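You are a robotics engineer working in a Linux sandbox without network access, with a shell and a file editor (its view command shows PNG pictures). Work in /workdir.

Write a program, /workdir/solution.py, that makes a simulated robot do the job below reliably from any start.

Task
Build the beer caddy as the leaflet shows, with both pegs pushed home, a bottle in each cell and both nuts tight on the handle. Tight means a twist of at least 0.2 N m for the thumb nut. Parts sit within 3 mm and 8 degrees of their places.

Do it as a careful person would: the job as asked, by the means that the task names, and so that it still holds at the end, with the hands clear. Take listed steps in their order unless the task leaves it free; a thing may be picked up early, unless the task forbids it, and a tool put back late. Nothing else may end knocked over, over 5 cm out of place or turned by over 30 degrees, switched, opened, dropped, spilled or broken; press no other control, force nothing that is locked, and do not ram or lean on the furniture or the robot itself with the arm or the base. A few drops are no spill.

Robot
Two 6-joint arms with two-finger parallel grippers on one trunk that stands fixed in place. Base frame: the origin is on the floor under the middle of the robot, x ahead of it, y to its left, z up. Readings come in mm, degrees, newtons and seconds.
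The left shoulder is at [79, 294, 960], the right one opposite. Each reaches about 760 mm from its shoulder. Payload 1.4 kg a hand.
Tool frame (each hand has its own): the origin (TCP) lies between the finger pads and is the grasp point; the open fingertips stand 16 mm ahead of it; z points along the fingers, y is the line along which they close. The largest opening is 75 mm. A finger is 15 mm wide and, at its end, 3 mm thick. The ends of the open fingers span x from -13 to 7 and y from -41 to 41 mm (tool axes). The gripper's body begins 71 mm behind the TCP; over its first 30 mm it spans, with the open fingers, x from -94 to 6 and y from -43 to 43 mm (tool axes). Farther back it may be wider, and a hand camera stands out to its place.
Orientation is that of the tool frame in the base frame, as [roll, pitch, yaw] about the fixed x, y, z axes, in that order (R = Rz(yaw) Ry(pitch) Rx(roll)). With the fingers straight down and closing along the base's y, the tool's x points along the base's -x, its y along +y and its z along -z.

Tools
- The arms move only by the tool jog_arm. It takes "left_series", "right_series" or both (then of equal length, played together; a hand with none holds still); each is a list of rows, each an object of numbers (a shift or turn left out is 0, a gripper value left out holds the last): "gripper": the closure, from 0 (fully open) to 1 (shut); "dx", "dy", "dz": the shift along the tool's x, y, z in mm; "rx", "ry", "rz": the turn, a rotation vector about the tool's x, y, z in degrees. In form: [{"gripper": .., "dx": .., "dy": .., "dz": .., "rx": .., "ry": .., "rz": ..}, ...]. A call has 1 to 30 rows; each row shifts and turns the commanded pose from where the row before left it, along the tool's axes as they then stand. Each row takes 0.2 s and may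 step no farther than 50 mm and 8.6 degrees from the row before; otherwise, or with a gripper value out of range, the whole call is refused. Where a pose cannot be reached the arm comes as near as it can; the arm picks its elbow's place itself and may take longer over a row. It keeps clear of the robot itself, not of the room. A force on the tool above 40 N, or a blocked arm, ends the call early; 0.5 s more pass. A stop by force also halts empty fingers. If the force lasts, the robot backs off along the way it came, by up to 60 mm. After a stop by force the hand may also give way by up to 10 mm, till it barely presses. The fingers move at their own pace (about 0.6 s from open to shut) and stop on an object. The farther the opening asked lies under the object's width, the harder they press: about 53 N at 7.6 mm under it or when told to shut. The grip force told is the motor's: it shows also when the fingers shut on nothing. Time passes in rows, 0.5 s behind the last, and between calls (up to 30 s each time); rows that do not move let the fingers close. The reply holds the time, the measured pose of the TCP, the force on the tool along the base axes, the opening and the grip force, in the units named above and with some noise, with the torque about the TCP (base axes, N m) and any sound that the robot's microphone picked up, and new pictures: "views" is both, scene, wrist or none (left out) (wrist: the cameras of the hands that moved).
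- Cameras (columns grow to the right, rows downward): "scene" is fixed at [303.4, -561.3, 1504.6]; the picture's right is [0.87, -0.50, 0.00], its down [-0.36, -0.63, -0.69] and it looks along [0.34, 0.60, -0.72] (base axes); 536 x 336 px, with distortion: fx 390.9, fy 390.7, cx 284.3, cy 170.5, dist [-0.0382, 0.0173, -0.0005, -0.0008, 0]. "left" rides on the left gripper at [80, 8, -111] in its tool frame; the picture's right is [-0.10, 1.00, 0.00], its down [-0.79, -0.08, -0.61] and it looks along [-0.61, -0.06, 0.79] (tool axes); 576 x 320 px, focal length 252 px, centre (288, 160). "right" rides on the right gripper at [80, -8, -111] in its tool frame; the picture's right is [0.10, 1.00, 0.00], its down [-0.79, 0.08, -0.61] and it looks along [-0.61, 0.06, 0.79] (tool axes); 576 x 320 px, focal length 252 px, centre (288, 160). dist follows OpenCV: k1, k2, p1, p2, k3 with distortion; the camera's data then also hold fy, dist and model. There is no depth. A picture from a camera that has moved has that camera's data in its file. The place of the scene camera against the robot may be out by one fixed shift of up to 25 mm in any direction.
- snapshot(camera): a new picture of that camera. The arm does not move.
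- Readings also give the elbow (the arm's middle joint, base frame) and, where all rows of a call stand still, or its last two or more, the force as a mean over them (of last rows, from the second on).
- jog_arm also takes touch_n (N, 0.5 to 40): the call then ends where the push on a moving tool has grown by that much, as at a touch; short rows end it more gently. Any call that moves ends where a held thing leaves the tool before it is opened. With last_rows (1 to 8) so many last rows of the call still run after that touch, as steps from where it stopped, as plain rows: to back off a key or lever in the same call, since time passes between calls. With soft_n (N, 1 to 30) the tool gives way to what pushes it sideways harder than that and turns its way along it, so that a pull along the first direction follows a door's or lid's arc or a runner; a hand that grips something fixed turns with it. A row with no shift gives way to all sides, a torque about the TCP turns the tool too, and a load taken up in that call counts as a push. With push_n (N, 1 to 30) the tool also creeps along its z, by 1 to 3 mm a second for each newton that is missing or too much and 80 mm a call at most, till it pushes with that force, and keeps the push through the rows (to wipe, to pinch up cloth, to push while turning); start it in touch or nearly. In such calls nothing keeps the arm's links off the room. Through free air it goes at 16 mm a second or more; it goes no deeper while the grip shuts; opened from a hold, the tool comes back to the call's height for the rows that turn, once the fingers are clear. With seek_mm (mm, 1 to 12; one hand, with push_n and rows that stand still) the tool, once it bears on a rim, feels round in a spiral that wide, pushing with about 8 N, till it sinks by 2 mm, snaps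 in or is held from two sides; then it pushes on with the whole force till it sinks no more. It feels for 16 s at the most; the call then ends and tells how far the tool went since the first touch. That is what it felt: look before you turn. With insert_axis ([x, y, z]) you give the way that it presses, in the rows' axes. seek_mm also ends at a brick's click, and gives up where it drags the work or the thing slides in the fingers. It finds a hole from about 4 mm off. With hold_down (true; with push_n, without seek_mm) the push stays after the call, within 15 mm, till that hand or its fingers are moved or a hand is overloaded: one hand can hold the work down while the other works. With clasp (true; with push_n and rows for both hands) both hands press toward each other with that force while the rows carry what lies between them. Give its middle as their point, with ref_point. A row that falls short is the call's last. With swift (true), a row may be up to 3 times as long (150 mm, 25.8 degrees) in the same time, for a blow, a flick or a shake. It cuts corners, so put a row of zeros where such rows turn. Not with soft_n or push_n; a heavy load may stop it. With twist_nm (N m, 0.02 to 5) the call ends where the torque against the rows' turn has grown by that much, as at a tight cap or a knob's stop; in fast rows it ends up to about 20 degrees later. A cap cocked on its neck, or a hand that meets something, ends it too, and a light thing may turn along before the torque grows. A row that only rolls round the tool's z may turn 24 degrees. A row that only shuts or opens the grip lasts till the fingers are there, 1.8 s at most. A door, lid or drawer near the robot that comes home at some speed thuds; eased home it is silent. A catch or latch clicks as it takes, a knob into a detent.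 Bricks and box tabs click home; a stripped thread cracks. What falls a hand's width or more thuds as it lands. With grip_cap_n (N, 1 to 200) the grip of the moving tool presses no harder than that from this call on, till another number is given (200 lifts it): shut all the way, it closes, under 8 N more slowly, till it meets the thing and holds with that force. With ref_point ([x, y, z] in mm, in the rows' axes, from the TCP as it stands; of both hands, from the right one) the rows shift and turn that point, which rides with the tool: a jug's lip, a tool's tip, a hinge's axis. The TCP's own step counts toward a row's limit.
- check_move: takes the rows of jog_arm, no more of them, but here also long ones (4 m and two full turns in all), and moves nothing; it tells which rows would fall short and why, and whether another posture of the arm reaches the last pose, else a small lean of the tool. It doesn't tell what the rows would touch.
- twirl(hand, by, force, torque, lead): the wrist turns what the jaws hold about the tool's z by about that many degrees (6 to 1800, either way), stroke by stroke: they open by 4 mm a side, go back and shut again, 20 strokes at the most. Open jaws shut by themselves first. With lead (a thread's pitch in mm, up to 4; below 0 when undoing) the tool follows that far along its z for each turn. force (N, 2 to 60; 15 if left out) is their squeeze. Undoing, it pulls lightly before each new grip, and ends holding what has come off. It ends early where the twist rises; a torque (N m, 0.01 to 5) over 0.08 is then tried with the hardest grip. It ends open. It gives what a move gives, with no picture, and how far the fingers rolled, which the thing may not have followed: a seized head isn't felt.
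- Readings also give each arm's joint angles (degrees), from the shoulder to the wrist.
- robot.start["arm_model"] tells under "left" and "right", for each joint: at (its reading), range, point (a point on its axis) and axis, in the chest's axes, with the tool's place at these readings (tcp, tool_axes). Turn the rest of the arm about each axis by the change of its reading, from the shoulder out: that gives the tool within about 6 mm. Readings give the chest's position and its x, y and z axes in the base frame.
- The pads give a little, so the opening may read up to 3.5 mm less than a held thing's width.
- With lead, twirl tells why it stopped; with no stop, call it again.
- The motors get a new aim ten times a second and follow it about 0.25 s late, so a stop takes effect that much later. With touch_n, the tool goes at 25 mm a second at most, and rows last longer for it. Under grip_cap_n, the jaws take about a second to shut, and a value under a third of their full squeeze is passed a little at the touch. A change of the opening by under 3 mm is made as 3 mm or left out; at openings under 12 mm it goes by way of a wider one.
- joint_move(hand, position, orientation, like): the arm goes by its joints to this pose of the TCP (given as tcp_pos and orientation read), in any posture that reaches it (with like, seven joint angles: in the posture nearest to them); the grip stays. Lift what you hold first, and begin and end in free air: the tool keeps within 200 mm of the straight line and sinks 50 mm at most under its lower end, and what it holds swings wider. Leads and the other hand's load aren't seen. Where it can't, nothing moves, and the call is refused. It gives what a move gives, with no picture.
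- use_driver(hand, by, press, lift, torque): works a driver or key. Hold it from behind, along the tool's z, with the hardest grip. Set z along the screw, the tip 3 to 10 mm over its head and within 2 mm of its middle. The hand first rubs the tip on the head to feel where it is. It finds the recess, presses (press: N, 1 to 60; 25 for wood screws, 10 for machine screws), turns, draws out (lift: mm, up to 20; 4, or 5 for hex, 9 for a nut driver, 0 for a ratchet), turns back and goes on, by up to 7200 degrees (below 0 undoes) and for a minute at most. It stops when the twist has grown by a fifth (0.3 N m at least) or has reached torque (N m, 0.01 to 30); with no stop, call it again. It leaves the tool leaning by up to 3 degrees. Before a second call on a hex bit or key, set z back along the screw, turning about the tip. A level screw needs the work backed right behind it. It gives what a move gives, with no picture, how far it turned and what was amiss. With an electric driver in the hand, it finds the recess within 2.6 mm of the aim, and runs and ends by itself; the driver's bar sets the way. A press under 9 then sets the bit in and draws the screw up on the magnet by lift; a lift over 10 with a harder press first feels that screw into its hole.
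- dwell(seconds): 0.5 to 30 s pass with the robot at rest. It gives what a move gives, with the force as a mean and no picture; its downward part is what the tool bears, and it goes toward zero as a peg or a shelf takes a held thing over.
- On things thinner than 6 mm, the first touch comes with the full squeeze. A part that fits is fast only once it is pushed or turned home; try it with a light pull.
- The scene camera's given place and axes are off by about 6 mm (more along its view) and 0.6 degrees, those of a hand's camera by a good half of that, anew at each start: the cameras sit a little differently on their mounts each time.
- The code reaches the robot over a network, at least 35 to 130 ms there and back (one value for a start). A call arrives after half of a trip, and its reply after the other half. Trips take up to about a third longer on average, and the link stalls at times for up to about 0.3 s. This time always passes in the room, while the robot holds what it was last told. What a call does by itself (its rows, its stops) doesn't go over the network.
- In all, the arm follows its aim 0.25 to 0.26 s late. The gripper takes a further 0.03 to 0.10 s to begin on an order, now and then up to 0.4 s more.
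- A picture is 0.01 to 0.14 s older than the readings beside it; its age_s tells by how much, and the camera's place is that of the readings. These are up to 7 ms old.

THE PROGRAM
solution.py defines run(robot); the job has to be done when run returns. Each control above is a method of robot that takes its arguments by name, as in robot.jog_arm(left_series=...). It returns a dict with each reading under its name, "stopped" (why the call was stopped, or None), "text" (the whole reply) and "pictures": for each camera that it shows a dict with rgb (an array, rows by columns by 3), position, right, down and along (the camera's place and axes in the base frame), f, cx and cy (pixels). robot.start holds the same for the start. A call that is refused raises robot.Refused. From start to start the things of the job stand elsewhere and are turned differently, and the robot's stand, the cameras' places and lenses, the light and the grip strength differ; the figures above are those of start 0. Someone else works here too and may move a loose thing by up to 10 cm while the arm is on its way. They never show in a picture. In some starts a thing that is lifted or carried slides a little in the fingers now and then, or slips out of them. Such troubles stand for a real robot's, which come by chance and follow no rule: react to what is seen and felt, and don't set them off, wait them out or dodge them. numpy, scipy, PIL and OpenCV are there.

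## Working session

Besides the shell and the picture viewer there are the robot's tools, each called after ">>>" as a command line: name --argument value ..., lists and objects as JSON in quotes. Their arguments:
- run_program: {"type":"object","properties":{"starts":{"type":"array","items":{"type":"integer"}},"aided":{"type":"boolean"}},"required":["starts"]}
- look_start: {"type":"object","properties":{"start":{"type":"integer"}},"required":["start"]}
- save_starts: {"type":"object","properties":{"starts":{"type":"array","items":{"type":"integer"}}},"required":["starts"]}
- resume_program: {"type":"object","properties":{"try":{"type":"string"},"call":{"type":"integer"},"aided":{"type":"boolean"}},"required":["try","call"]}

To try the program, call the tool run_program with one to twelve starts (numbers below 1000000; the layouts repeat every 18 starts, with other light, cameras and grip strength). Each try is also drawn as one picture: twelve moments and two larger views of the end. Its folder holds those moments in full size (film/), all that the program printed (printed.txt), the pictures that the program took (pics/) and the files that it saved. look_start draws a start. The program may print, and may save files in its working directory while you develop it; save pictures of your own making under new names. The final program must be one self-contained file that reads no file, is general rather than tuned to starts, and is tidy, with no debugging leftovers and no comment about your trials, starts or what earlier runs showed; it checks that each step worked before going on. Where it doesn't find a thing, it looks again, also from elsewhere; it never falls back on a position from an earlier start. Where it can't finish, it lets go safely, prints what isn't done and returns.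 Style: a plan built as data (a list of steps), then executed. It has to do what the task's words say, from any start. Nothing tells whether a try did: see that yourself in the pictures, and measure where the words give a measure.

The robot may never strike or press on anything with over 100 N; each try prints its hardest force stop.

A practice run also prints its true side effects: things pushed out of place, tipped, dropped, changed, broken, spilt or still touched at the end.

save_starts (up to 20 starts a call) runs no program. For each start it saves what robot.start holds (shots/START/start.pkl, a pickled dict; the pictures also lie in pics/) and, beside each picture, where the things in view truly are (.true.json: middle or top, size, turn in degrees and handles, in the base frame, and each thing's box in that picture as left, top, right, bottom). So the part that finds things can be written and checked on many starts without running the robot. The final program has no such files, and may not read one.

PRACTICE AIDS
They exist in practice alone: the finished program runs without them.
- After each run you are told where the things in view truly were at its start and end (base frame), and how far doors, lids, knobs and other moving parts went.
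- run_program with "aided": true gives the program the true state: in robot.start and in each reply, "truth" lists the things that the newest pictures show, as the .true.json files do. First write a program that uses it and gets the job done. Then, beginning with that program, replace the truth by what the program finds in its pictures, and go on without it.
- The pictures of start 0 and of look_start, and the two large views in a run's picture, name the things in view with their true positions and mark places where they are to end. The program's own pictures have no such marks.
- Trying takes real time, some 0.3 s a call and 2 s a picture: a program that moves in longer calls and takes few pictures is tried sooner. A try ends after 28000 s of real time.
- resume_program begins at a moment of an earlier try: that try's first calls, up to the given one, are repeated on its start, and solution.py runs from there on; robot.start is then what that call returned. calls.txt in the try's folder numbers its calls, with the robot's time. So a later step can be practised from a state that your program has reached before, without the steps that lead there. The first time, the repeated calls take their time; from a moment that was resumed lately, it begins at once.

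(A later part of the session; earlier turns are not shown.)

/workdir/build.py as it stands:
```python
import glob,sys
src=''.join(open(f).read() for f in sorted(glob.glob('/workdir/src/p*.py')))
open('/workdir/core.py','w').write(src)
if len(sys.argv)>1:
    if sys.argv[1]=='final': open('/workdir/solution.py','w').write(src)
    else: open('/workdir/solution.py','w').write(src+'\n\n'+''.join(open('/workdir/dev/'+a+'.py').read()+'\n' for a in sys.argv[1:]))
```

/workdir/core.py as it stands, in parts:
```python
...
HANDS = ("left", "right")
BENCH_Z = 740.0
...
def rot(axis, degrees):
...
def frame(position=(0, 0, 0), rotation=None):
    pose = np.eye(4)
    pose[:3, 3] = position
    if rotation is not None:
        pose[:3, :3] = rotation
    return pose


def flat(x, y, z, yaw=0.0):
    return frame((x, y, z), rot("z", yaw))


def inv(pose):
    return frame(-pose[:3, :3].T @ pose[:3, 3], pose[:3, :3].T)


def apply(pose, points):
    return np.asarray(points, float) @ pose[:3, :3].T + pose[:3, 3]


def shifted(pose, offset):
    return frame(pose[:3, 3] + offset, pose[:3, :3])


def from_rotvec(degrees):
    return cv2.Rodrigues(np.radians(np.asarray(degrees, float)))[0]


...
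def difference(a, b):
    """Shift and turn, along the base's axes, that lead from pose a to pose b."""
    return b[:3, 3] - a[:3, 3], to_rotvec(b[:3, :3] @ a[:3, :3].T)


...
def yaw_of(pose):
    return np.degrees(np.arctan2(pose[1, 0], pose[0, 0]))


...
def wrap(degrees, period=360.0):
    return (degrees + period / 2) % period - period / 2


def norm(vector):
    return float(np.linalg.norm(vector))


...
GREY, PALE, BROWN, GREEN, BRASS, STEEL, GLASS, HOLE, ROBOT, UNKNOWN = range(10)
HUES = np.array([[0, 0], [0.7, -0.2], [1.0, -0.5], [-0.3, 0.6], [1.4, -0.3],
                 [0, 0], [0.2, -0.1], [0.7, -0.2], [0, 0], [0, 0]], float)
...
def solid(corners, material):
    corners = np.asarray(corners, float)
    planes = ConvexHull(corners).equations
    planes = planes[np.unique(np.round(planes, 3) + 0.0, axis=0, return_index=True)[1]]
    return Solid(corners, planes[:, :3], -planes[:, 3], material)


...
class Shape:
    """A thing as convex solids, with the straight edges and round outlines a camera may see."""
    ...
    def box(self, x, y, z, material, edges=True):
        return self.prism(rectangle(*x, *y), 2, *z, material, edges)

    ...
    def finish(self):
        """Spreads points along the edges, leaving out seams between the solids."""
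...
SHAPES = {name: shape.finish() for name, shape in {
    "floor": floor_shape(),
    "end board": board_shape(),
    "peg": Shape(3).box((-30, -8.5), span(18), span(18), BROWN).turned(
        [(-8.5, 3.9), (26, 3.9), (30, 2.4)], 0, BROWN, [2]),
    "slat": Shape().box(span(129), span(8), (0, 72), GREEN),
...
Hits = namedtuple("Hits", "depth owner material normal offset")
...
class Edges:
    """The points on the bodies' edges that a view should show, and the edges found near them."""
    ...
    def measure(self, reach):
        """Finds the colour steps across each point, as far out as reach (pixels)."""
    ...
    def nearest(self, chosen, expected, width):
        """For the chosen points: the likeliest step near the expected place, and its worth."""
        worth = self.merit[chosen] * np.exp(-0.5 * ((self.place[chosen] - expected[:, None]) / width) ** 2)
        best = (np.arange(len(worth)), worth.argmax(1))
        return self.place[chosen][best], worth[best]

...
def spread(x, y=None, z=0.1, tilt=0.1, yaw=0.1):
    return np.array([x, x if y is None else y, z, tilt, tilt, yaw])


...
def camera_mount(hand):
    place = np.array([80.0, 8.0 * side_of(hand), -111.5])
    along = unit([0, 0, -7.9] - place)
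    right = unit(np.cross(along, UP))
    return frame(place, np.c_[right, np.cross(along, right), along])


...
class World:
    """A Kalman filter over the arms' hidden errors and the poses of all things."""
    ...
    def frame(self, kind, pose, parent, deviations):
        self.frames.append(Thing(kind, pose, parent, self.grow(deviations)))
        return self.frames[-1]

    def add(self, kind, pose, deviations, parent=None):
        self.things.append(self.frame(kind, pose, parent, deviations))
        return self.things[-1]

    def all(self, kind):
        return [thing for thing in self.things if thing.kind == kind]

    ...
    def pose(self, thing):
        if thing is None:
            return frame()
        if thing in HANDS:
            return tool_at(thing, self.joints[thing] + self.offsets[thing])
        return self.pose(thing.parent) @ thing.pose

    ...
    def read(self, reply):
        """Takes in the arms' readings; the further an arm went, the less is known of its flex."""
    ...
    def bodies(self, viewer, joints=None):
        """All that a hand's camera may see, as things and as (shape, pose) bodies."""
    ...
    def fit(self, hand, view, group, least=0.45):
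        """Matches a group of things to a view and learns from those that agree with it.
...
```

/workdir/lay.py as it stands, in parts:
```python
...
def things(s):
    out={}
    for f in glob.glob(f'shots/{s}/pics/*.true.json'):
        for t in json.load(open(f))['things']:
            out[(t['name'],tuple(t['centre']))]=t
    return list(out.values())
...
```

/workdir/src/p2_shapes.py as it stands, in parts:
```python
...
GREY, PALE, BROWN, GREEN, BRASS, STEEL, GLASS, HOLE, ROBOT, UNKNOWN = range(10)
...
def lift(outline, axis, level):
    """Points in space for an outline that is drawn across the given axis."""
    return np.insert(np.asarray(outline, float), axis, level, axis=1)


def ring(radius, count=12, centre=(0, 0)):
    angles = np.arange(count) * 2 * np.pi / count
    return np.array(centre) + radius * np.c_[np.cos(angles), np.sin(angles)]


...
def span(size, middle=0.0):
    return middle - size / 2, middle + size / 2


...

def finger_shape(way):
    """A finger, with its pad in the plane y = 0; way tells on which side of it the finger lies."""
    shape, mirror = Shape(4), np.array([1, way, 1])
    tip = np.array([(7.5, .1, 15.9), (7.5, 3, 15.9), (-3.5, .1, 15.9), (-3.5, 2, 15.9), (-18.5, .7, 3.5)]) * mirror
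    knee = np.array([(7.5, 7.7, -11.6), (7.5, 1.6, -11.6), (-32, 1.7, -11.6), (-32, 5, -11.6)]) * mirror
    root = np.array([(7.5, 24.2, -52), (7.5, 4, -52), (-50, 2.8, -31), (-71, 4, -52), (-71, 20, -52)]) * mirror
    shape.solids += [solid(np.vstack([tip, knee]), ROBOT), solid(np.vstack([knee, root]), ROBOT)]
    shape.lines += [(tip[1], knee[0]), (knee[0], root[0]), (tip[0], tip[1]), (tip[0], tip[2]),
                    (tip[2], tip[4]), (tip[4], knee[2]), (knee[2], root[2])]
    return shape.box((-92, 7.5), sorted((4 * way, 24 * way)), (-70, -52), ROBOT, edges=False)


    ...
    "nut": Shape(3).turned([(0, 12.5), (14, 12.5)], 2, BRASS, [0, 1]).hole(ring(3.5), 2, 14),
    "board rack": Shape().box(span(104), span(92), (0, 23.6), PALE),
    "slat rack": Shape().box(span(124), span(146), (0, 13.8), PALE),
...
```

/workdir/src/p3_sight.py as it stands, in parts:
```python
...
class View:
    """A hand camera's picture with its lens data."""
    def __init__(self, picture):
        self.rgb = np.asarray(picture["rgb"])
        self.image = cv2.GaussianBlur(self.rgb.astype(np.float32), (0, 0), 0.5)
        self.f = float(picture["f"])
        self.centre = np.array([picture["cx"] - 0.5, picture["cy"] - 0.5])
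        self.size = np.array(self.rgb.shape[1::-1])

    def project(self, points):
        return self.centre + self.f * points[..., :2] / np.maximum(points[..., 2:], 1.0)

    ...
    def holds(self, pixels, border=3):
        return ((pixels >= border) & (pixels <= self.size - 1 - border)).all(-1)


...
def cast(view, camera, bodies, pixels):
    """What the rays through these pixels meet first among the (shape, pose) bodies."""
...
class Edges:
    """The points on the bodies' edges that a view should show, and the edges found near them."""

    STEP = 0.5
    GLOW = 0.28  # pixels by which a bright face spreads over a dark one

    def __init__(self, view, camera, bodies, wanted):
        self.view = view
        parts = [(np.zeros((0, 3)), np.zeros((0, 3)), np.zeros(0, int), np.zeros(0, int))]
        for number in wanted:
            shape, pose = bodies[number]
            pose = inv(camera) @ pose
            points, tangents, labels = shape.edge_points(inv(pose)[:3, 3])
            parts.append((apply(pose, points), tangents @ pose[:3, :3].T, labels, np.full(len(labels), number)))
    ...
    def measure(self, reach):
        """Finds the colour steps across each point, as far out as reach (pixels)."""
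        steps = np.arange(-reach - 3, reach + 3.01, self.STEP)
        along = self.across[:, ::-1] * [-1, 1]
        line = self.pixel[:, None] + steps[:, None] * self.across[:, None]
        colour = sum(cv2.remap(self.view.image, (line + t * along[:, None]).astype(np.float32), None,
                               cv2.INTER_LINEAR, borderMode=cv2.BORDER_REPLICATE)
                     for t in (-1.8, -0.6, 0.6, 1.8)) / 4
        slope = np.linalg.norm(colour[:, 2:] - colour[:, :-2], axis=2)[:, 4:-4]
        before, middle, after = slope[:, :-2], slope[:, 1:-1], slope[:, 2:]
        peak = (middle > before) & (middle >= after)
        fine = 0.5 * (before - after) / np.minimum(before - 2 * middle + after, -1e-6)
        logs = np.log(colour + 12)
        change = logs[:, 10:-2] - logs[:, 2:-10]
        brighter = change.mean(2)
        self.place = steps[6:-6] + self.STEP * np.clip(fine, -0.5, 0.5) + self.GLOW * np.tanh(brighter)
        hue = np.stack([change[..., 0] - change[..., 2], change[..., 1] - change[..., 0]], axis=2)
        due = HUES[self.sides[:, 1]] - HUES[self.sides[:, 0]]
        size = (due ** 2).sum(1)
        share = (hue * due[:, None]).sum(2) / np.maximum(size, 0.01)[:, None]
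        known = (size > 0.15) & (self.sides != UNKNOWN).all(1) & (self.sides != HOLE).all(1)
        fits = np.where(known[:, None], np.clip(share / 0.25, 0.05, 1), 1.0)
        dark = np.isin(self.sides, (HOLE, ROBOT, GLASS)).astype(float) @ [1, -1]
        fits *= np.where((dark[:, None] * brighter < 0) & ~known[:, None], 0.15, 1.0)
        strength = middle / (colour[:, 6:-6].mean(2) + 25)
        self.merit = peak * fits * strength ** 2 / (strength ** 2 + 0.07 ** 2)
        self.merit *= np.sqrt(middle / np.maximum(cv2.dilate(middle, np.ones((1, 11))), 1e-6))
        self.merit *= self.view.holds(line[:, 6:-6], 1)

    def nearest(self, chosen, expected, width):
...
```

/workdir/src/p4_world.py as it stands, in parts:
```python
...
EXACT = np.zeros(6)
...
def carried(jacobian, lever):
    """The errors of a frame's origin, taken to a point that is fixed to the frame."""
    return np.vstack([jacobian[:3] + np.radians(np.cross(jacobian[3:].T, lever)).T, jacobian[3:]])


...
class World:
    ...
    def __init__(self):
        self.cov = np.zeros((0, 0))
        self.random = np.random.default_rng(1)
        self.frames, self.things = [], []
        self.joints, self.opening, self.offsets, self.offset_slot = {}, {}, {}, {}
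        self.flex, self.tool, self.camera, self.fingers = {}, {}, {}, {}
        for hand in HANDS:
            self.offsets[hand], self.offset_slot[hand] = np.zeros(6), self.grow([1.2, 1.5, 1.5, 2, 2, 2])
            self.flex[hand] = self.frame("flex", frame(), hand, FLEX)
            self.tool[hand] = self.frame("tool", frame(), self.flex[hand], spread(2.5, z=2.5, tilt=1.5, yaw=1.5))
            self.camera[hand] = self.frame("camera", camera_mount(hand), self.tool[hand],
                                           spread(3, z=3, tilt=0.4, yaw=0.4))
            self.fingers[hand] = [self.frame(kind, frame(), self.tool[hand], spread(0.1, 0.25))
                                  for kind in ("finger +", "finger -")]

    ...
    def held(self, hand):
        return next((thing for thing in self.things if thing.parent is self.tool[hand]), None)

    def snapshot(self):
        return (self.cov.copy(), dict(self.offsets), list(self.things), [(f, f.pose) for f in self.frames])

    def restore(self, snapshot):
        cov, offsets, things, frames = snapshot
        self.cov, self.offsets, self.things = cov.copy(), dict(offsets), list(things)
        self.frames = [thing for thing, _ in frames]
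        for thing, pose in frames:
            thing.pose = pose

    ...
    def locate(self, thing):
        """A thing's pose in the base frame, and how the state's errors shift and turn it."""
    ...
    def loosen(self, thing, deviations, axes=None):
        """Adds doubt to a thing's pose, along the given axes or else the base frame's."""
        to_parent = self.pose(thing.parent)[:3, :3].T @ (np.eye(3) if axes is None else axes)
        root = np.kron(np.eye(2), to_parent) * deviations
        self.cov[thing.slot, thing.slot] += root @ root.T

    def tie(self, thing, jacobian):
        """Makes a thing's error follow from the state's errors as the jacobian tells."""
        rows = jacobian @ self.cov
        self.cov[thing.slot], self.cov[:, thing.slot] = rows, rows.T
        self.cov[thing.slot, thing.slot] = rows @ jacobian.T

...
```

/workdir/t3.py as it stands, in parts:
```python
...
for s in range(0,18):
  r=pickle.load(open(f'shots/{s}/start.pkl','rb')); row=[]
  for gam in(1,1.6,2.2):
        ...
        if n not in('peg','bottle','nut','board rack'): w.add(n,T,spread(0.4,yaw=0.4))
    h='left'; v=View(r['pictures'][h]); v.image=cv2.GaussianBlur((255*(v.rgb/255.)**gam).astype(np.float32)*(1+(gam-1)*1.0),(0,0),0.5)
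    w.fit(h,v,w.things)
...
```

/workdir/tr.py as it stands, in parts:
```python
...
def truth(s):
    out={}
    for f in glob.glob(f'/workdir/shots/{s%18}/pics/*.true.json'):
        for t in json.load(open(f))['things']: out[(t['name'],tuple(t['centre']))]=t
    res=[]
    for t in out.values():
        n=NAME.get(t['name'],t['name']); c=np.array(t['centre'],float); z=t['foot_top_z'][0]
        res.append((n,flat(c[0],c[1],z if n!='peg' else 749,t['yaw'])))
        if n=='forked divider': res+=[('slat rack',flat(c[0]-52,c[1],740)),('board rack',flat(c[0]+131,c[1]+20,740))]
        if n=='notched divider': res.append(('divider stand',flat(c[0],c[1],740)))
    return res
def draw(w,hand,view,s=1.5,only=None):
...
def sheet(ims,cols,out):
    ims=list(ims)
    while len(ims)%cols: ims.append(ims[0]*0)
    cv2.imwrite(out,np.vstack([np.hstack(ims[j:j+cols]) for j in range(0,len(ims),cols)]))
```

```bash
cd /workdir && python3 - <<'EOF'
s=open('/workdir/src/p3_sight.py').read()
s=s.replace("self.image = cv2.GaussianBlur(self.rgb.astype(np.float32), (0, 0), 0.5)","self.light = cv2.GaussianBlur((self.rgb.astype(np.float32) / 255) ** 2.2, (0, 0), 0.5)")
s=s.replace("self.view.image","self.view.light").replace("    GLOW = 0.28  # pixels by which a bright face spreads over a dark one\n","")
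a=s.index("        logs = np.log(colour + 12)"); b=s.index("        self.merit *= self.view.holds")
s=s[:a]+'''        self.place = steps[6:-6] + self.STEP * np.clip(fine, -0.5, 0.5)
        logs = np.log(colour + 0.006) / 2.2
        change = logs[:, 10:-2] - logs[:, 2:-10]
        hue = np.stack([change[..., 0] - change[..., 2], change[..., 1] - change[..., 0]], axis=2)
        due = HUES[self.sides[:, 1]] - HUES[self.sides[:, 0]]
        size = (due ** 2).sum(1)
        share = (hue * due[:, None]).sum(2) / np.maximum(size, 0.01)[:, None]
        known = ((size > 0.15) & (self.sides != UNKNOWN).all(1) & (self.sides != HOLE).all(1))[:, None]
        darker = (np.isin(self.sides, (HOLE, ROBOT, GLASS)).astype(float) @ [1, -1])[:, None] * change.mean(2)
        fits = np.where(known, np.clip(np.maximum(share / 0.25, darker / 0.6), 0.05, 1), np.where(darker < 0, 0.15, 1))
        strength = middle / (colour[:, 6:-6].mean(2) + 0.025) / 2.2
        self.merit = peak * fits * strength ** 2 / (strength ** 2 + 0.07 ** 2)
        self.merit *= (middle / np.maximum(cv2.dilate(middle, np.ones((1, 11))), 1e-9)) ** 0.35
'''+s[b:]
s=s.replace("np.minimum(before - 2 * middle + after, -1e-6)","np.minimum(before - 2 * middle + after, -1e-9)")
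open('/workdir/src/p3_sight.py','w').write(s)
EOF
python3 build.py
cat > t4.py <<'EOF'
from tr import *
acc=[]; cams=[]
xs=np.arange(-350,330,1.5); ys=np.arange(400,-900,-1.5)
for s in range(18):
    r=pickle.load(open(f'shots/{s}/start.pkl','rb')); w=World(); w.read(r); tr=truth(s)
    c=[T for n,T in tr if n=='forked divider'][0][:3,3]; X0,Y0=c[0]+131,c[1]-50
    for n,T in tr: w.add(n,T,spread(0.4,yaw=0.4))
    for h in HANDS:
        v=View(r['pictures'][h]); f=w.fit(h,v,w.fingers[h],0.3); sc=w.fit(h,v,w.things)
        if s<6: print(s,h,[round(a,2) for a,b in f.values()],(w.camera[h].pose-camera_mount(h))[:3,3],np.mean([a for a,b in sc.values()]))
        C=w.pose(w.camera[h]); cams.append((s,h,shifted(C,[-X0,-Y0,0]),v))
        G=np.stack(np.broadcast_arrays(xs[::-1,None]+X0,ys[None]+Y0,740.),-1); Pc=apply(inv(C),G); px=v.project(Pc)
        ok=v.holds(px)&(Pc[...,2]>10)
        yy,xx=np.mgrid[0:320,0:576]; H=cast(v,C,w.bodies(h)[1],np.c_[xx.ravel(),yy.ravel()].astype(float))
        m=cv2.dilate((H.owner>=0).reshape(320,576).astype(np.uint8),np.ones((7,7)))
        ok&=cv2.remap(m,px.astype(np.float32),None,cv2.INTER_NEAREST)==0
        im=cv2.remap(v.rgb,px.astype(np.float32),None,cv2.INTER_LINEAR).astype(np.float16); im[~ok]=np.nan; acc.append(im)
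pickle.dump(cams,open('/tmp/cams.pkl','wb'))
acc=np.array(acc); M=np.vstack([np.nanmedian(acc[:,i:i+50].astype(np.float32),0) for i in range(0,acc.shape[1],50)])
M=np.nan_to_num(M).astype(np.uint8)[:,:,::-1]; M=cv2.resize(M,None,fx=2,fy=2)
for x in range(-300,301,100): r=int((xs[-1]-x)/1.5*2); cv2.line(M,(0,r),(2000,r),(0,255,255),1); cv2.putText(M,str(x),(2,r-2),0,0.5,(0,255,255))
for y in range(-800,401,100): c=int((400-y)/1.5*2); cv2.line(M,(c,0),(c,2000),(0,255,255),1); cv2.putText(M,str(y),(c+2,14),0,0.5,(0,255,255))
cv2.imwrite('v/a.png',M)
EOF
OMP_NUM_THREADS=1 python3 -W ignore t4.py
```

```text
0 left [0.55, 0.93] [ 4.45 -0.82 -4.76] 0.6851091799095502
0 right [0.9, 0.9] [ 4.34  0.02 -1.09] 0.7309283674803205
1 left [0.67, 0.93] [-0.26 -1.44  1.49] 0.6981320199650566
1 right [0.9, 0.96] [ 4.65 -4.32  2.34] 0.7457980889484321
2 left [0.49, 0.87] [3.81 0.06 0.69] 0.7061963695909467
2 right [0.73, 0.7] [ 5.41  3.97 -4.03] 0.66899586412928
3 left [0.55, 0.93] [ 0.64 -0.68  3.43] 0.7506376028738523
3 right [0.92, 0.75] [-0.1   0.24  3.6 ] 0.7483835397895465
4 left [0.79, 0.89] [ 5.3  -3.62  0.71] 0.7040516189750816
4 right [0.88, 0.9] [-1.71  4.16  3.2 ] 0.7082571435273484
5 left [0.64, 0.91] [ 1.77 -4.66 -0.56] 0.7907240842252939
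5 right [0.89, 0.85] [ 1.47  0.29 -0.01] 0.7716480593451432
```

View /workdir/v/a.png

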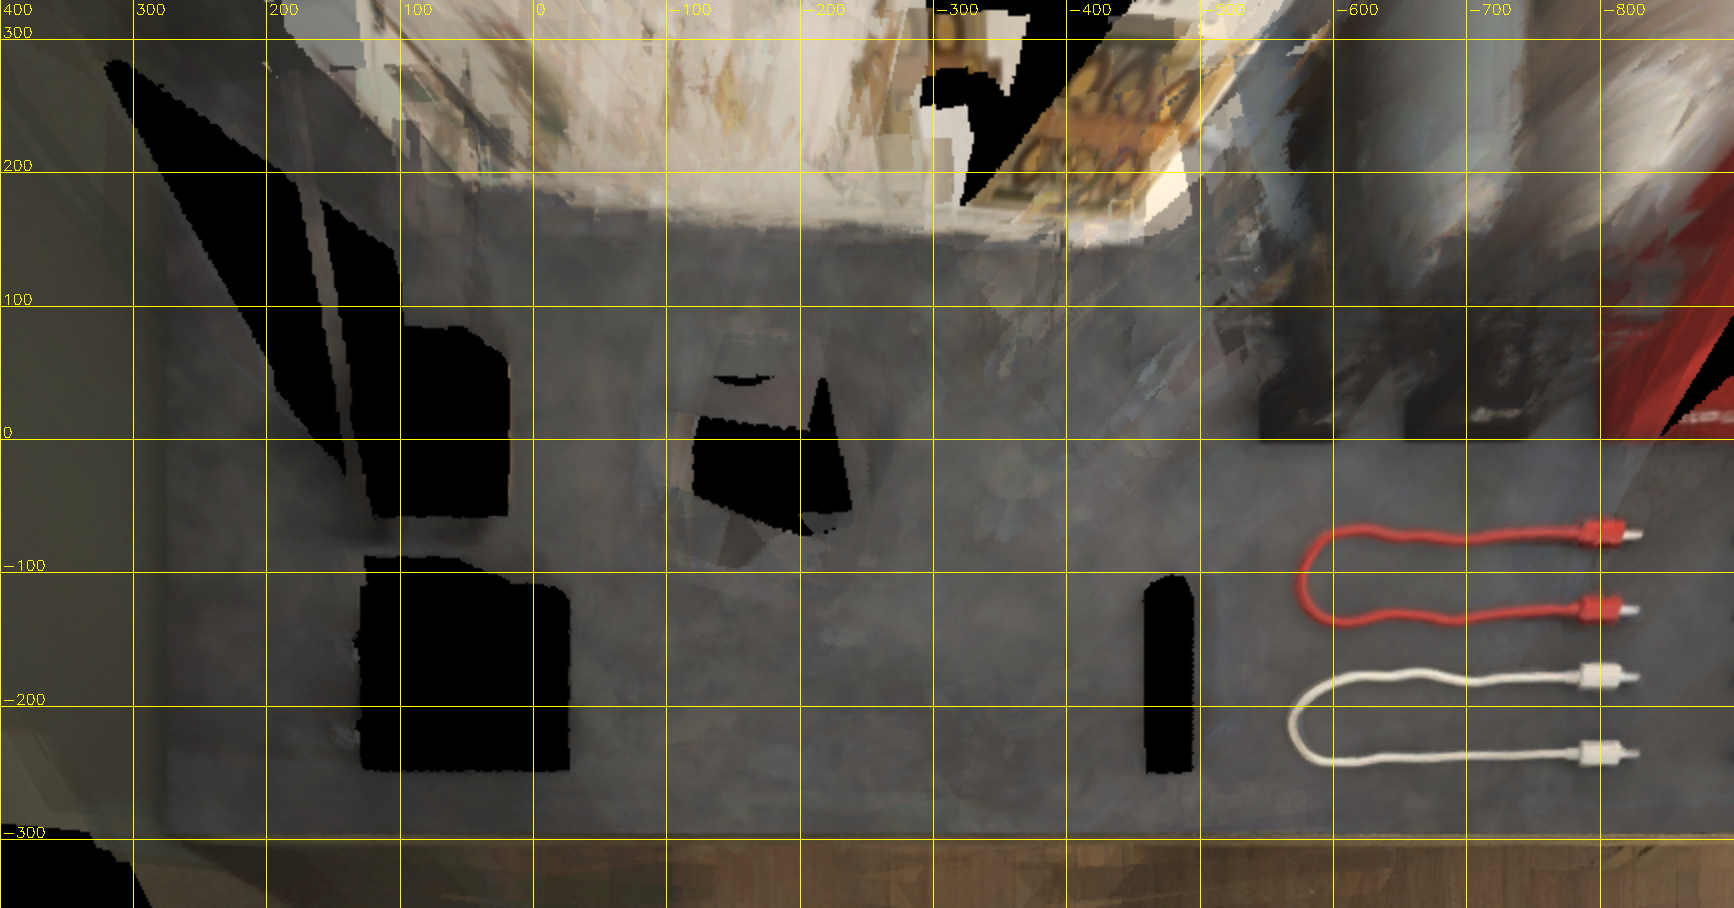

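```bash
cd /workdir && cat > t5.py <<'EOF'
from tr import *
import core
from scipy.spatial import cKDTree
p=dict(ax=7,aw=3,az=15.9,iw=.1,bx=-3.5,bz=15.9,cx=-18.5,cw=.7,cz=3.5,kx=7.5,kw=7.7,kz=-11.6,dx=-32,dw=1.7,rx=7.5,rw=24.2,ex=-50,ew=2.8)
sig=dict(ax=1,aw=.7,az=.7,iw=.3,bx=3,bz=.7,cx=3,cw=1,cz=1,kx=.7,kw=2,kz=2,dx=3,dw=1,rx=.7,rw=2,ex=3,ew=1)
def fs(p,way):
    g=type('P',(),p); shape,mirror=Shape(3),np.array([1,way,1])
    tip=np.array([(g.ax,g.iw,g.az),(g.ax,g.aw,g.az),(g.bx,g.iw,g.bz),(g.bx,2,g.bz),(g.cx,g.cw,g.cz)])*mirror
    knee=np.array([(g.kx,g.kw,g.kz),(g.kx,1.6,g.kz),(g.dx,g.dw,g.kz),(g.dx,5,g.kz)])*mirror
    root=np.array([(g.rx,g.rw,-52),(g.rx,4,-52),(g.ex,g.ew,-31),(-71,4,-52),(-71,20,-52)])*mirror
    shape.solids+=[solid(np.vstack([tip,knee]),ROBOT),solid(np.vstack([knee,root]),ROBOT)]
    shape.lines+=[(tip[1],knee[0]),(knee[0],root[0]),(tip[0],tip[1]),(tip[0],tip[2]),(tip[2],tip[4]),(tip[4],knee[2]),(knee[2],root[2])]
    return shape.box((-92,7.5),sorted((4*way,24*way)),(-70,-52),ROBOT,edges=False).finish()
D=[]
for s in range(18):
    r=pickle.load(open(f'shots/{s}/start.pkl','rb')); w=World(); w.read(r)
    for n,T in truth(s): w.add(n,T,spread(0.4,yaw=0.4))
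    for h in HANDS:
        v=View(r['pictures'][h]); w.fit(h,v,w.things); C=w.pose(w.camera[h]); w.fit(h,v,w.fingers[h],0.3)
        D.append(dict(h=h,v=v,C=C,B=[(t.shape,t.pose) for t in w.things],M=w.camera[h].pose.copy(),o=w.opening[h]))
keys=list(p); p0=dict(p); K=len(keys); N=6*len(D)+K
for it,width in enumerate([1.5,1.2,1,0.8,0.7,0.7,.7]):
    S={k:fs(p,k) for k in(1,-1)}; Sd=[{k:fs({**p,q:p[q]+1e-4},k) for k in(1,-1)} for q in keys]
    H=np.zeros((N,N)); g=np.zeros(N); res=[]; cur=np.zeros(N)
    for i,d in enumerate(D):
        tool=d['C']@inv(d['M']); bs=[(S[k],tool@frame((0,k*d['o']/2,0))) for k in(1,-1)]+d['B']+[(SHAPES[d['h']+' hand'],tool)]
        E=Edges(d['v'],d['C'],bs,[0,1]); E.measure(4); ch=np.arange(len(E.pixel)); f,worth=E.nearest(ch,ch*0.,width); wt=E.weight*worth
        _,line=np.unique(E.body*1000+E.label,return_inverse=True); wt=wt/(0.12+0.03*np.bincount(line,wt)[line])
        J=np.zeros((len(ch),N)); J[:,6*i:6*i+6]=-np.c_[E.pull,np.radians(np.cross(E.point-d['C'][:3,3],E.pull))]@np.kron(np.eye(2),tool[:3,:3])
        for b,k in enumerate((1,-1)):
            m=E.body==b; T=bs[b][1]; idx=cKDTree(S[k].points).query(apply(inv(T),E.point[m]))[1]
            for q in range(K):
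                Q=Sd[q][k].points; dd=(Q[cKDTree(Q).query(S[k].points[idx])[1]]-S[k].points[idx])/1e-4; dd[np.abs(dd).max(1)>5]=0
                J[m,N-K+q]=((dd@T[:3,:3].T)*E.pull[m]).sum(1)
        H+=(J.T*wt)@J; g+=(J.T*wt)@f; res.append([np.sqrt((wt*f*f).sum()/wt.sum()),worth.mean()]); cur[6*i:6*i+6]=np.concatenate(difference(camera_mount(d['h']),d['M']))
    sg=np.r_[np.tile([2.5,2.5,2.5,.3,.3,.3],len(D)),[sig[k] for k in keys]]; cur[-K:]=[p[k]-p0[k] for k in keys]
    Hh=H+np.diag(1/sg**2); x=np.linalg.solve(Hh,g-cur/sg**2)
    for i,d in enumerate(D): d['M']=frame(d['M'][:3,3]+x[6*i:6*i+3],from_rotvec(x[6*i+3:6*i+6])@d['M'][:3,:3])
    for q,k in enumerate(keys): p[k]+=x[N-K+q]
    print(np.mean(res,0))
sd=np.sqrt(np.diag(np.linalg.inv(Hh)))[-K:]
print(' '.join(f'{k}={p[k]:.1f}({sd[i]:.1f})' for i,k in enumerate(keys)))
c=cur[:-K].reshape(-1,2,6); print(c.mean(0),c.std(0))
EOF
OMP_NUM_THREADS=1 python3 t5.py
```

```text
[0.34 0.83]
[0.23 0.85]
[0.21 0.84]
[0.19 0.83]
[0.18 0.82]
[0.18 0.82]
[0.18 0.82]
ax=5.5(0.4) aw=2.9(0.2) az=15.7(0.4) iw=0.1(0.1) bx=-5.4(0.5) bz=15.8(0.4) cx=-17.3(0.8) cw=0.1(0.2) cz=2.6(0.7) kx=6.1(0.4) kw=7.4(0.2) kz=-11.7(0.6) dx=-29.1(0.7) dw=0.6(0.2) rx=7.4(0.5) rw=22.7(0.6) ex=-46.4(1.2) ew=1.8(0.3)
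[[-0.04 -0.97  0.39 -0.01  0.03  0.01]
 [ 1.41  0.3   0.31 -0.02  0.02  0.  ]] [[2.52 1.75 2.76 0.22 0.19 0.14]
 [2.52 2.46 3.51 0.2  0.16 0.16]]
```

```bash
cd /workdir && python3 - <<'EOF'
s=open('/workdir/src/p2_shapes.py').read()
a=s.index("    tip = np.array([(7.5"); b=s.index("    shape.solids += [solid(np.vstack([tip")
s=s[:a]+'''    tip = FINGER_TIP * mirror
    knee = np.array([(6.1, 7.4, -11.7), (6.1, 1.6, -11.7), (-29.1, .6, -11.7), (-29.1, 5, -11.7)]) * mirror
    root = np.array([(7.4, 22.7, -52), (7.4, 4, -52), (-46.4, 1.8, -31), (-71, 4, -52), (-71, 20, -52)]) * mirror
'''+s[b:]
s=s.replace('''def finger_shape(way):''','''FINGER_TIP = np.array([(5.5, .1, 15.7), (5.5, 2.9, 15.7), (-5.4, .1, 15.7), (-5.4, 2, 15.7), (-17.3, .1, 2.6)])


def finger_shape(way):''').replace("span(104), span(92)","span(104), span(100)")
open('/workdir/src/p2_shapes.py','w').write(s)
s=open('/workdir/src/p4_world.py').read()
s=s.replace("spread(3, z=3, tilt=0.4, yaw=0.4)","spread(2.8, z=3.2, tilt=0.35, yaw=0.35)")
s=s.replace("        self.frames, self.things = [], []\n","        self.frames, self.things = [], []\n        self.bench = None\n")
open('/workdir/src/p4_world.py','w').write(s)
EOF
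cat > src/p5_finding.py <<'EOF'


# ---------------------------------------------------------------- finding and following things

# What is looked for: its colour, how many there are, the turns to try, and its members as
# (kind, x, y, z, yaw). The parts that stand in racks are looked for together with their racks.
Sought = namedtuple("Sought", "material count yaws members")
SOUGHT = [
    Sought(GREEN, 1, range(-9, 10, 3), [
        ("slat rack", 0, 0, 0, 0), ("slat", -52, 0, 4, -90), ("slat", 0, 0, 4, -90),
        ("forked divider", 52, 0, 4, -90), ("board rack", 183, 20, 0, 0),
        ("end board", 183, -12, 4, 90), ("end board", 183, 52, 4, -90)]),
    Sought(PALE, 1, range(0, 180, 9), [("floor", 0, 0, 0, 0)]),
    Sought(BROWN, 1, range(-15, 16, 5), [("divider stand", 0, 0, 0, 0), ("notched divider", 0, 0, 4, 0)]),
    Sought(BRASS, 4, [0], [("bottle", 0, 0, 0, 0)]),
    Sought(BROWN, 1, range(0, 180, 6), [("handle", 0, 0, 0, 0)]),
    Sought(BROWN, 2, range(0, 360, 15), [("peg", 0, 0, 9, 0)]),
    Sought(BRASS, 2, [0], [("nut", 0, 0, 0, 0)]),
]
RACKS = ("slat rack", "board rack", "divider stand")
WORKTOP = np.array([(-112.0, -660.0), (385.0, 225.0)])  # corners, from the slat rack's middle
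ON_BENCH = spread(1, z=0.04, tilt=0.03, yaw=0.7)


def soft(values, width):
    return 0.5 + 0.5 * np.tanh(values / (2 * width))


def colour_maps(view, free):
    """For each material, how well each pixel's colour suits it, judged against the grey bench."""
    logs = np.log(cv2.GaussianBlur(view.rgb.astype(np.float32), (0, 0), 0.8) + 8)
    hues = np.stack([logs[..., 0] - logs[..., 2], logs[..., 1] - logs[..., 0]], axis=2)
    grey = free & (np.abs(hues[..., 0] - 0.07) < 0.2) & (np.abs(hues[..., 1] + 0.03) < 0.1)
    warm, green = np.moveaxis(hues - (np.median(hues[grey], axis=0) if grey.any() else 0), 2, 0)
    red, wood = -green - 0.39 * warm, soft(warm - 0.2, 0.04)
    return {GREEN: soft(green - 0.09, 0.02),
            PALE: wood * soft(0.03 - red, 0.012) * soft(0.75 - warm, 0.05),
            BROWN: soft(warm - 0.36, 0.06) * soft(red + 0.003, 0.012),
            BRASS: wood * soft(-0.04 - red, 0.015)}


def template(sought, random):
    """Points inside the pieces of the sought colour, and a fence of points round them."""
    pieces = [apply(flat(*place), piece.corners) for kind, *place in sought.members
              for piece in SHAPES[kind].solids if piece.material == sought.material]
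    inside = np.vstack([random.dirichlet(np.full(len(corners), 1.5 / len(corners)), 48 // len(pieces)) @ corners
                        for corners in pieces])
    corners = np.vstack(pieces)
    swollen = (corners[:, None, :2] + ring(6.0, 8)).reshape(-1, 2)
    hull = swollen[ConvexHull(swollen).vertices]
    hull = np.vstack([hull, hull[:1]])
    run = np.r_[0, np.cumsum(np.linalg.norm(np.diff(hull, axis=0), axis=1))]
    fence = np.c_[tuple(np.interp(np.arange(24) * run[-1] / 24, run, column) for column in hull.T)]
    return np.vstack([inside, lift(fence, 2, corners[:, 2].min()), lift(fence, 2, corners[:, 2].max())])


def colour_guesses(world, view, camera, sought, colour, hits):
    """Poses on the bench at which the sought thing's colour fills its outline, best first."""
    points = template(sought, world.random)
    middle = points[:-48].mean(0)
    known = (hits.owner >= 0) & (hits.material == sought.material)
    rows, columns = np.nonzero((colour > 0.6) & ~known)
    rays = view.rays(np.c_[columns, rows]) @ camera[:3, :3].T
    rays = rays[rays[:, 2] < -0.1]
    places = camera[:2, 3] + rays[:, :2] * (BENCH_Z + middle[2] - camera[2, 3]) / rays[:, 2:]
    low, high = ((170, -480), (870, 520)) if world.bench is None else world.bench[:2, 3] + WORKTOP
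    places = np.unique(np.round(places[((places > low) & (places < high)).all(1)] / 3) * 3, axis=0)
    places = world.random.permutation(places)[:30000 // max(len(sought.yaws), 10)]
    to_camera = inv(camera).astype(np.float32)

    def score(places, yaw):
        local = (points - [*middle[:2], 0]) @ (to_camera[:3, :3] @ rot("z", yaw)).T
        seen = (apply(to_camera, lift(places, 2, BENCH_Z))[:, None] + local).astype(np.float32)
        pixels = view.project(seen)
        column, row = np.moveaxis(np.clip(np.rint(pixels), 0, view.size - 1).astype(int), 2, 0)
        hidden = ~view.holds(pixels, 0) | known[row, column]
        hidden |= (hits.owner[row, column] >= 0) & (hits.depth[row, column] < seen[..., 2])
        values = colour[row, column]
        inside = np.where(hidden, 0.3, values)[:, :-48].mean(1)
        fence = np.where(hidden, 0.2, values)[:, -48:].reshape(len(places), 2, 24).min(1).mean(1)
        return inside - 1.5 * fence

    if not len(places):
        return
    scores = np.array([score(places, yaw) for yaw in sought.yaws])
    while scores.max() > 0.5:
        turn, best = np.unravel_index(scores.argmax(), scores.shape)
        near = places[best] + world.random.normal(size=(150, 2)) * 3
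        yaws = [sought.yaws[turn] + step for step in ((-6, -3, 0, 3, 6) if len(sought.yaws) > 1 else (0,))]
        fine = np.array([score(near, yaw) for yaw in yaws])
        turn, nearest = np.unravel_index(fine.argmax(), fine.shape)
        yield flat(*near[nearest], BENCH_Z, yaws[turn]) @ frame((-middle[0], -middle[1], 0))
        scores[:, np.linalg.norm(places - places[best], axis=1) < 30] = 0


def try_guess(world, hand, view, sought, pose):
    """Keeps a guess if the picture shows the edges of such a thing there."""
    before = world.snapshot()
    (kind, *place), *others = sought.members
    group = [world.add(kind, pose @ flat(*place), EXACT)]
    camera, errors = world.locate(world.camera[hand])
    ray = pose[:3, 3] - camera[:3, 3]
    errors = carried(errors, ray)
    errors[:3] -= np.outer(ray / ray[2], errors[2])
    errors[3:5] = 0
    world.tie(group[0], errors)
    world.loosen(group[0], ON_BENCH * [6, 6, 1, 1, 1, 0 if len(sought.yaws) == 1 else 7])
    for kind, *place in others:
        doubt = spread(3, z=0.04, tilt=0.03, yaw=0.5) if kind in RACKS else spread(1, tilt=0.4, yaw=0.4)
        group.append(world.add(kind, flat(*place), doubt, group[0]))
    scores = np.array([(0, 0), *world.fit(hand, view, group).values()])
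    there = world.pose(group[0])[:2, 3]
    crowded = any(thing.parent is None and thing not in group and norm(thing.pose[:2, 3] - there) < 20
                  for thing in world.things)
    if crowded or scores[:, 1].sum() < 5 or np.average(scores[:, 0], weights=scores[:, 1]) < 0.62:
        world.restore(before)
        return False
    if group[0].kind == "slat rack":
        world.bench = world.pose(group[0])
    return True


def missing(world):
    return [sought for sought in SOUGHT if len(world.all(sought.members[0][0])) < sought.count]


def find_missing(world, hand, view):
    """Looks through a view for all that has not been found yet or has been lost."""
    hits = None
    for sought in missing(world):
        for _ in range(sought.count):
            camera = world.pose(world.camera[hand])
            if hits is None:
                grid = np.mgrid[1:view.size[1]:3, 1:view.size[0]:3]
                coarse = cast(view, camera, world.bodies(hand)[1], grid[::-1].reshape(2, -1).T.astype(float))
                fine = np.ix_(np.arange(view.size[1]) // 3, np.arange(view.size[0]) // 3)
                hits = Hits(*(column.reshape(grid[0].shape)[fine] for column in coarse[:3]), None, None)
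                colours = colour_maps(view, hits.material == GREY)
            guesses = colour_guesses(world, view, camera, sought, colours[sought.material], hits)
            if not any(try_guess(world, hand, view, sought, pose) for pose in itertools.islice(guesses, 3)):
                break
            hits = None
            if sought not in missing(world):
                break


def is_loose(thing):
    return thing.parent is None and thing.kind not in RACKS and thing.kind != "floor"


def absorb(world, hand, view, watched=()):
    """Learns what a view shows; gives the agreement and the outline seen for each thing in it."""
    if world.held(hand) is None:
        world.fit(hand, view, world.fingers[hand], 0.6)
    steady = [thing for thing in world.things if thing not in watched and not is_loose(thing)]
    scores = world.fit(hand, view, steady) if steady else {}
    for thing in list(watched) + [thing for thing in world.things if is_loose(thing) and thing not in watched]:
        scores.update(world.fit(hand, view, [thing]))
    for thing, (agreement, outline) in scores.items():
        if agreement > 0.55:
            thing.misses = 0
        elif agreement < 0.35 and outline > 8:
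            thing.misses += 1
        if thing.misses >= 2 and is_loose(thing) and any(s.members[0][0] == thing.kind for s in SOUGHT):
            world.things.remove(thing)
    find_missing(world, hand, view)
    world.bench = world.pose(world.all("slat rack")[0]) if world.all("slat rack") else None
    return scores
EOF
python3 build.py
cat >> tr.py <<'EOF'
def compare(w,tr):
    out=[];left=list(tr)
    for t in w.things:
        P=w.pose(t); c=[(norm(T[:3,3]-P[:3,3]),i) for i,(n,T) in enumerate(left) if n==t.kind]
        if not c: out.append(f'EXTRA {t.kind} {P[:3,3].round()}'); continue
        d,i=min(c)
        if d>25: out.append(f'FALSE {t.kind} {P[:3,3].round()} d={d:.0f}')
        else:
            n,T=left.pop(i)
            if n=='floor': out.append(f'floor d={d:.1f} yaw={wrap(yaw_of(P)-yaw_of(T),180):.1f}')
    return out+['MISSING '+' '.join(n for n,T in left)]
EOF
cat > t6.py <<'EOF'
from tr import *
import time
ims=[]
for s in range(18):
    r=pickle.load(open(f'shots/{s}/start.pkl','rb')); w=World(); w.read(r); t=time.time()
    for h in HANDS:
        v=View(r['pictures'][h]); absorb(w,h,v)
    print(s,'%.1f'%(time.time()-t),compare(w,truth(s)))
EOF
OMP_NUM_THREADS=1 python3 t6.py
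```

```text
0 2.7 ['FALSE bottle [ 594. -156.  740.] d=29', 'FALSE bottle [ 586. -244.  740.] d=35', 'FALSE bottle [ 747. -246.  740.] d=48', 'FALSE slat rack [446. 313. 740.] d=35', 'FALSE slat [447. 314. 744.] d=87', 'FALSE forked divider [498. 308. 744.] d=37', 'FALSE board rack [629. 310. 740.] d=45', 'FALSE end board [627. 281. 744.] d=42', 'FALSE end board [634. 345. 744.] d=47', 'FALSE nut [636. -90. 740.] d=33', 'MISSING floor end board slat end board forked divider slat rack board rack bottle bottle bottle bottle nut']
1 2.3 ['FALSE floor [654. 117. 740.] d=34', 'FALSE bottle [ 605. -174.  740.] d=35', 'FALSE bottle [599. -67. 740.] d=34', 'FALSE handle [508. 139. 740.] d=34', 'FALSE peg [518. -57. 749.] d=33', 'FALSE peg [455.  47. 749.] d=33', 'FALSE nut [455. 237. 740.] d=34', 'FALSE bottle [ 406. -140.  740.] d=30', 'MISSING floor end board peg slat end board peg slat notched divider divider stand forked divider slat rack board rack handle bottle bottle bottle bottle nut nut']
2 3.0 ['FALSE bottle [ 684. -237.  740.] d=49', 'FALSE peg [ 492. -254.  749.] d=31', 'FALSE nut [ 561. -268.  740.] d=37', 'MISSING floor end board peg slat end board slat notched divider divider stand forked divider slat rack board rack bottle bottle nut nut']
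3 2.6 ['floor d=4.2 yaw=0.8', 'MISSING end board slat end board peg slat forked divider slat rack board rack bottle']
4 2.8 ['floor d=10.4 yaw=-0.7', 'MISSING end board slat end board slat forked divider slat rack board rack bottle bottle']
5 2.5 ['floor d=7.3 yaw=-0.8', 'MISSING end board slat end board slat forked divider slat rack board rack bottle nut']
6 2.9 ['floor d=5.1 yaw=1.7', 'MISSING handle bottle bottle bottle']
7 2.5 ['FALSE bottle [494. -70. 740.] d=34', 'FALSE bottle [ 527. -194.  740.] d=46', 'FALSE peg [241. -66. 749.] d=27', 'FALSE nut [381. -36. 740.] d=27', 'FALSE divider stand [ 281. -167.  740.] d=36', 'FALSE notched divider [ 281. -165.  744.] d=35', 'FALSE bottle [ 223. -213.  740.] d=37', 'MISSING floor end board slat end board peg slat notched divider divider stand forked divider slat rack board rack bottle bottle bottle bottle nut']
8 2.5 ['floor d=0.2 yaw=-0.3', 'MISSING end board slat end board slat forked divider slat rack board rack bottle']
9 2.6 ['MISSING floor peg notched divider divider stand bottle']
10 2.8 ['FALSE bottle [ 593. -150.  740.] d=27', 'FALSE nut [ 358. -206.  740.] d=26', 'MISSING floor end board slat end board slat forked divider slat rack board rack bottle bottle nut']
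11 2.6 ['floor d=11.4 yaw=1.0', 'MISSING bottle']
12 2.5 ['MISSING floor notched divider divider stand bottle']
13 2.5 ['floor d=12.7 yaw=0.4', 'FALSE divider stand [342.  74. 740.] d=380', 'FALSE notched divider [346.  77. 744.] d=383', 'MISSING end board slat end board slat notched divider divider stand forked divider slat rack board rack handle bottle nut']
14 2.0 ['FALSE bottle [ 712. -111.  740.] d=132', 'FALSE handle [400.  32. 740.] d=57', 'FALSE peg [ 595. -168.  749.] d=123', 'FALSE peg [ 481. -126.  749.] d=73', 'FALSE nut [ 690. -235.  740.] d=150', 'MISSING floor end board peg slat end board peg slat forked divider slat rack board rack handle bottle bottle bottle bottle nut nut']
15 2.1 ['floor d=6.1 yaw=-1.1', 'MISSING end board slat end board slat forked divider slat rack board rack bottle bottle']
16 1.7 ['floor d=5.2 yaw=-0.2', 'MISSING end board slat end board slat forked divider slat rack board rack']
17 1.9 ['FALSE bottle [643. -56. 740.] d=29', 'FALSE bottle [ 620. -161.  740.] d=29', 'MISSING floor end board slat end board slat forked divider slat rack board rack bottle bottle bottle']
```

```bash
cd /workdir && python3 - <<'EOF'
s=open('tr.py').read(); s=s[:s.index('def compare')]
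s+='''def align(w,tr):
    A=frame()
    for lim in(70,70,40,20,10):
        pr=[]
        for t in w.things:
            P=A@w.pose(t); c=[(norm(T[:3,3]-P[:3,3]),i) for i,(n,T) in enumerate(tr) if n==t.kind]
            if c and min(c)[0]<lim: pr.append((w.pose(t)[:2,3],tr[min(c)[1]][1][:2,3]))
        if len(pr)<2: break
        a,b=np.array(pr).transpose(1,0,2); da,db=a-a.mean(0),b-b.mean(0)
        ang=np.degrees(np.arctan2((da[:,0]*db[:,1]-da[:,1]*db[:,0]).sum(),(da*db).sum()))
        A=flat(*b.mean(0),0,ang)@flat(*-a.mean(0),0)
    return A
def compare(w,tr):
    out=[];left=list(tr); A=align(w,tr); worst=0
    for t in w.things:
        P=A@w.pose(t); c=[(norm(T[:3,3]-P[:3,3]),i) for i,(n,T) in enumerate(left) if n==t.kind]
        if not c: out.append(f'EXTRA {t.kind} {P[:3,3].round()}'); continue
        d,i=min(c)
        if d>15: out.append(f'FALSE {t.kind} {P[:3,3].round()} d={d:.0f}')
        else: n,T=left.pop(i); worst=max(worst,d)
    return out+['worst %.1f'%worst,'MISSING '+' '.join(n for n,T in left if n not in('slat','end board','forked divider','board rack','notched divider'))]
'''
open('tr.py','w').write(s)
EOF
cat > t7.py <<'EOF'
from tr import *
import core,sys
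ims=[]
ofit=World.fit
def fit(self,hand,view,group,least=0.45):
    r=ofit(self,hand,view,group,least)
    if group[0].kind[:4]!='fing': print('   fit',hand,[(k.kind,round(a,2),round(b)) for k,(a,b) in r.items()],self.pose(group[0])[:2,3].round())
    return r
World.fit=fit
for s in map(int,sys.argv[1:]):
    r=pickle.load(open(f'shots/{s}/start.pkl','rb')); w=World(); w.read(r); print(s)
    h='left'; v=View(r['pictures'][h]); absorb(w,h,v); ims.append(draw(w,h,v,1))
    c=colour_maps(v,np.ones((320,576),bool)); m=np.stack([c[PALE]*.7,c[GREEN]+c[BRASS]+c[PALE]*.7,c[BROWN]+c[BRASS]+c[PALE]*.7],-1)
    ims.append((np.clip(m,0,1)*255).astype(np.uint8)[::-1,::-1])
sheet(ims,2,'v/a.png')
EOF
OMP_NUM_THREADS=1 python3 t7.py 0 1 4 7 | cut -c1-250
```

```text
0
   fit left [('slat rack', 0.32, 55), ('slat', 0.32, 53), ('slat', 0.19, 40), ('forked divider', 0.32, 28), ('board rack', 0.0, 3), ('end board', 0.01, 27)] [436. 371.]
   fit left [('divider stand', 0.4, 12), ('notched divider', 0.4, 12)] [ 809. -371.]
   fit left [('divider stand', 0.48, 16), ('notched divider', 0.38, 10)] [ 829. -363.]
   fit left [('divider stand', 0.58, 12), ('notched divider', 0.31, 16)] [ 906. -456.]
   fit left [('bottle', 0.68, 70)] [ 589. -146.]
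   fit left [('bottle', 0.68, 71)] [ 594. -235.]
   fit left [('bottle', 0.77, 29)] [ 756. -232.]
   fit left [('handle', 0.89, 83)] [411.  41.]
   fit left [('peg', 0.66, 28)] [334. -37.]
   fit left [('peg', 0.76, 20)] [483. -87.]
   fit left [('nut', 0.74, 21)] [ 357. -152.]
1
   fit left [('floor', 0.85, 61)] [650.  83.]
   fit left [('divider stand', 0.2, 34), ('notched divider', 0.39, 15)] [ 480. -230.]
   fit left [('bottle', 0.76, 65)] [ 598. -209.]
   fit left [('bottle', 0.83, 41)] [ 594. -101.]
   fit left [('bottle', 0.11, 67)] [364. 218.]
   fit left [('handle', 0.92, 55)] [503. 106.]
   fit left [('peg', 0.69, 17)] [512. -90.]
   fit left [('peg', 0.65, 16)] [450.  15.]
   fit left [('nut', 0.82, 14)] [450. 205.]
   fit left [('nut', 0.48, 7)] [ 531. -350.]
4
   fit left [('floor', 0.86, 178)] [457. 115.]
   fit left [('divider stand', 0.08, 14), ('notched divider', 0.13, 10)] [ 876. -400.]
   fit left [('divider stand', 0.09, 14), ('notched divider', 0.17, 11)] [ 881. -421.]
   fit left [('bottle', 0.76, 78)] [510. -58.]
   fit left [('bottle', 0.77, 54)] [628. 112.]
   fit left [('handle', 0.28, 90)] [442. 344.]
   fit left [('handle', 0.29, 90)] [442. 317.]
   fit left [('handle', 0.11, 57)] [ 439. -262.]
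   fit left [('peg', 0.58, 32)] [317. -77.]
   fit left [('peg', 0.64, 31)] [308.  23.]
   fit left [('peg', 0.6, 25)] [318. -78.]
   fit left [('peg', 0.39, 15)] [ 464. -300.]
   fit left [('peg', 0.27, 32)] [ 320. -107.]
   fit left [('nut', 0.75, 17)] [429. -22.]
   fit left [('nut', 0.68, 15)] [ 450. -158.]
7
   fit left [('floor', 0.09, 117)] [497. 182.]
   fit left [('divider stand', 0.51, 45), ('notched divider', 0.51, 26)] [419. 299.]
   fit left [('divider stand', 0.36, 48), ('notched divider', 0.36, 27)] [436. 267.]
   fit left [('divider stand', 0.8, 41), ('notched divider', 0.3, 25)] [503. 311.]
   fit left [('bottle', 0.78, 60)] [523. -37.]
   fit left [('bottle', 0.75, 63)] [ 569. -156.]
   fit left [('bottle', 0.59, 73)] [301. 179.]
   fit left [('bottle', 0.11, 89)] [289. 135.]
   fit left [('handle', 0.81, 44)] [505. 286.]
   fit left [('peg', 0.63, 29)] [274. -65.]
   fit left [('peg', 0.76, 29)] [274.  55.]
   fit left [('nut', 0.73, 18)] [355.  31.]
   fit left [('nut', 0.74, 16)] [407. -18.]
```

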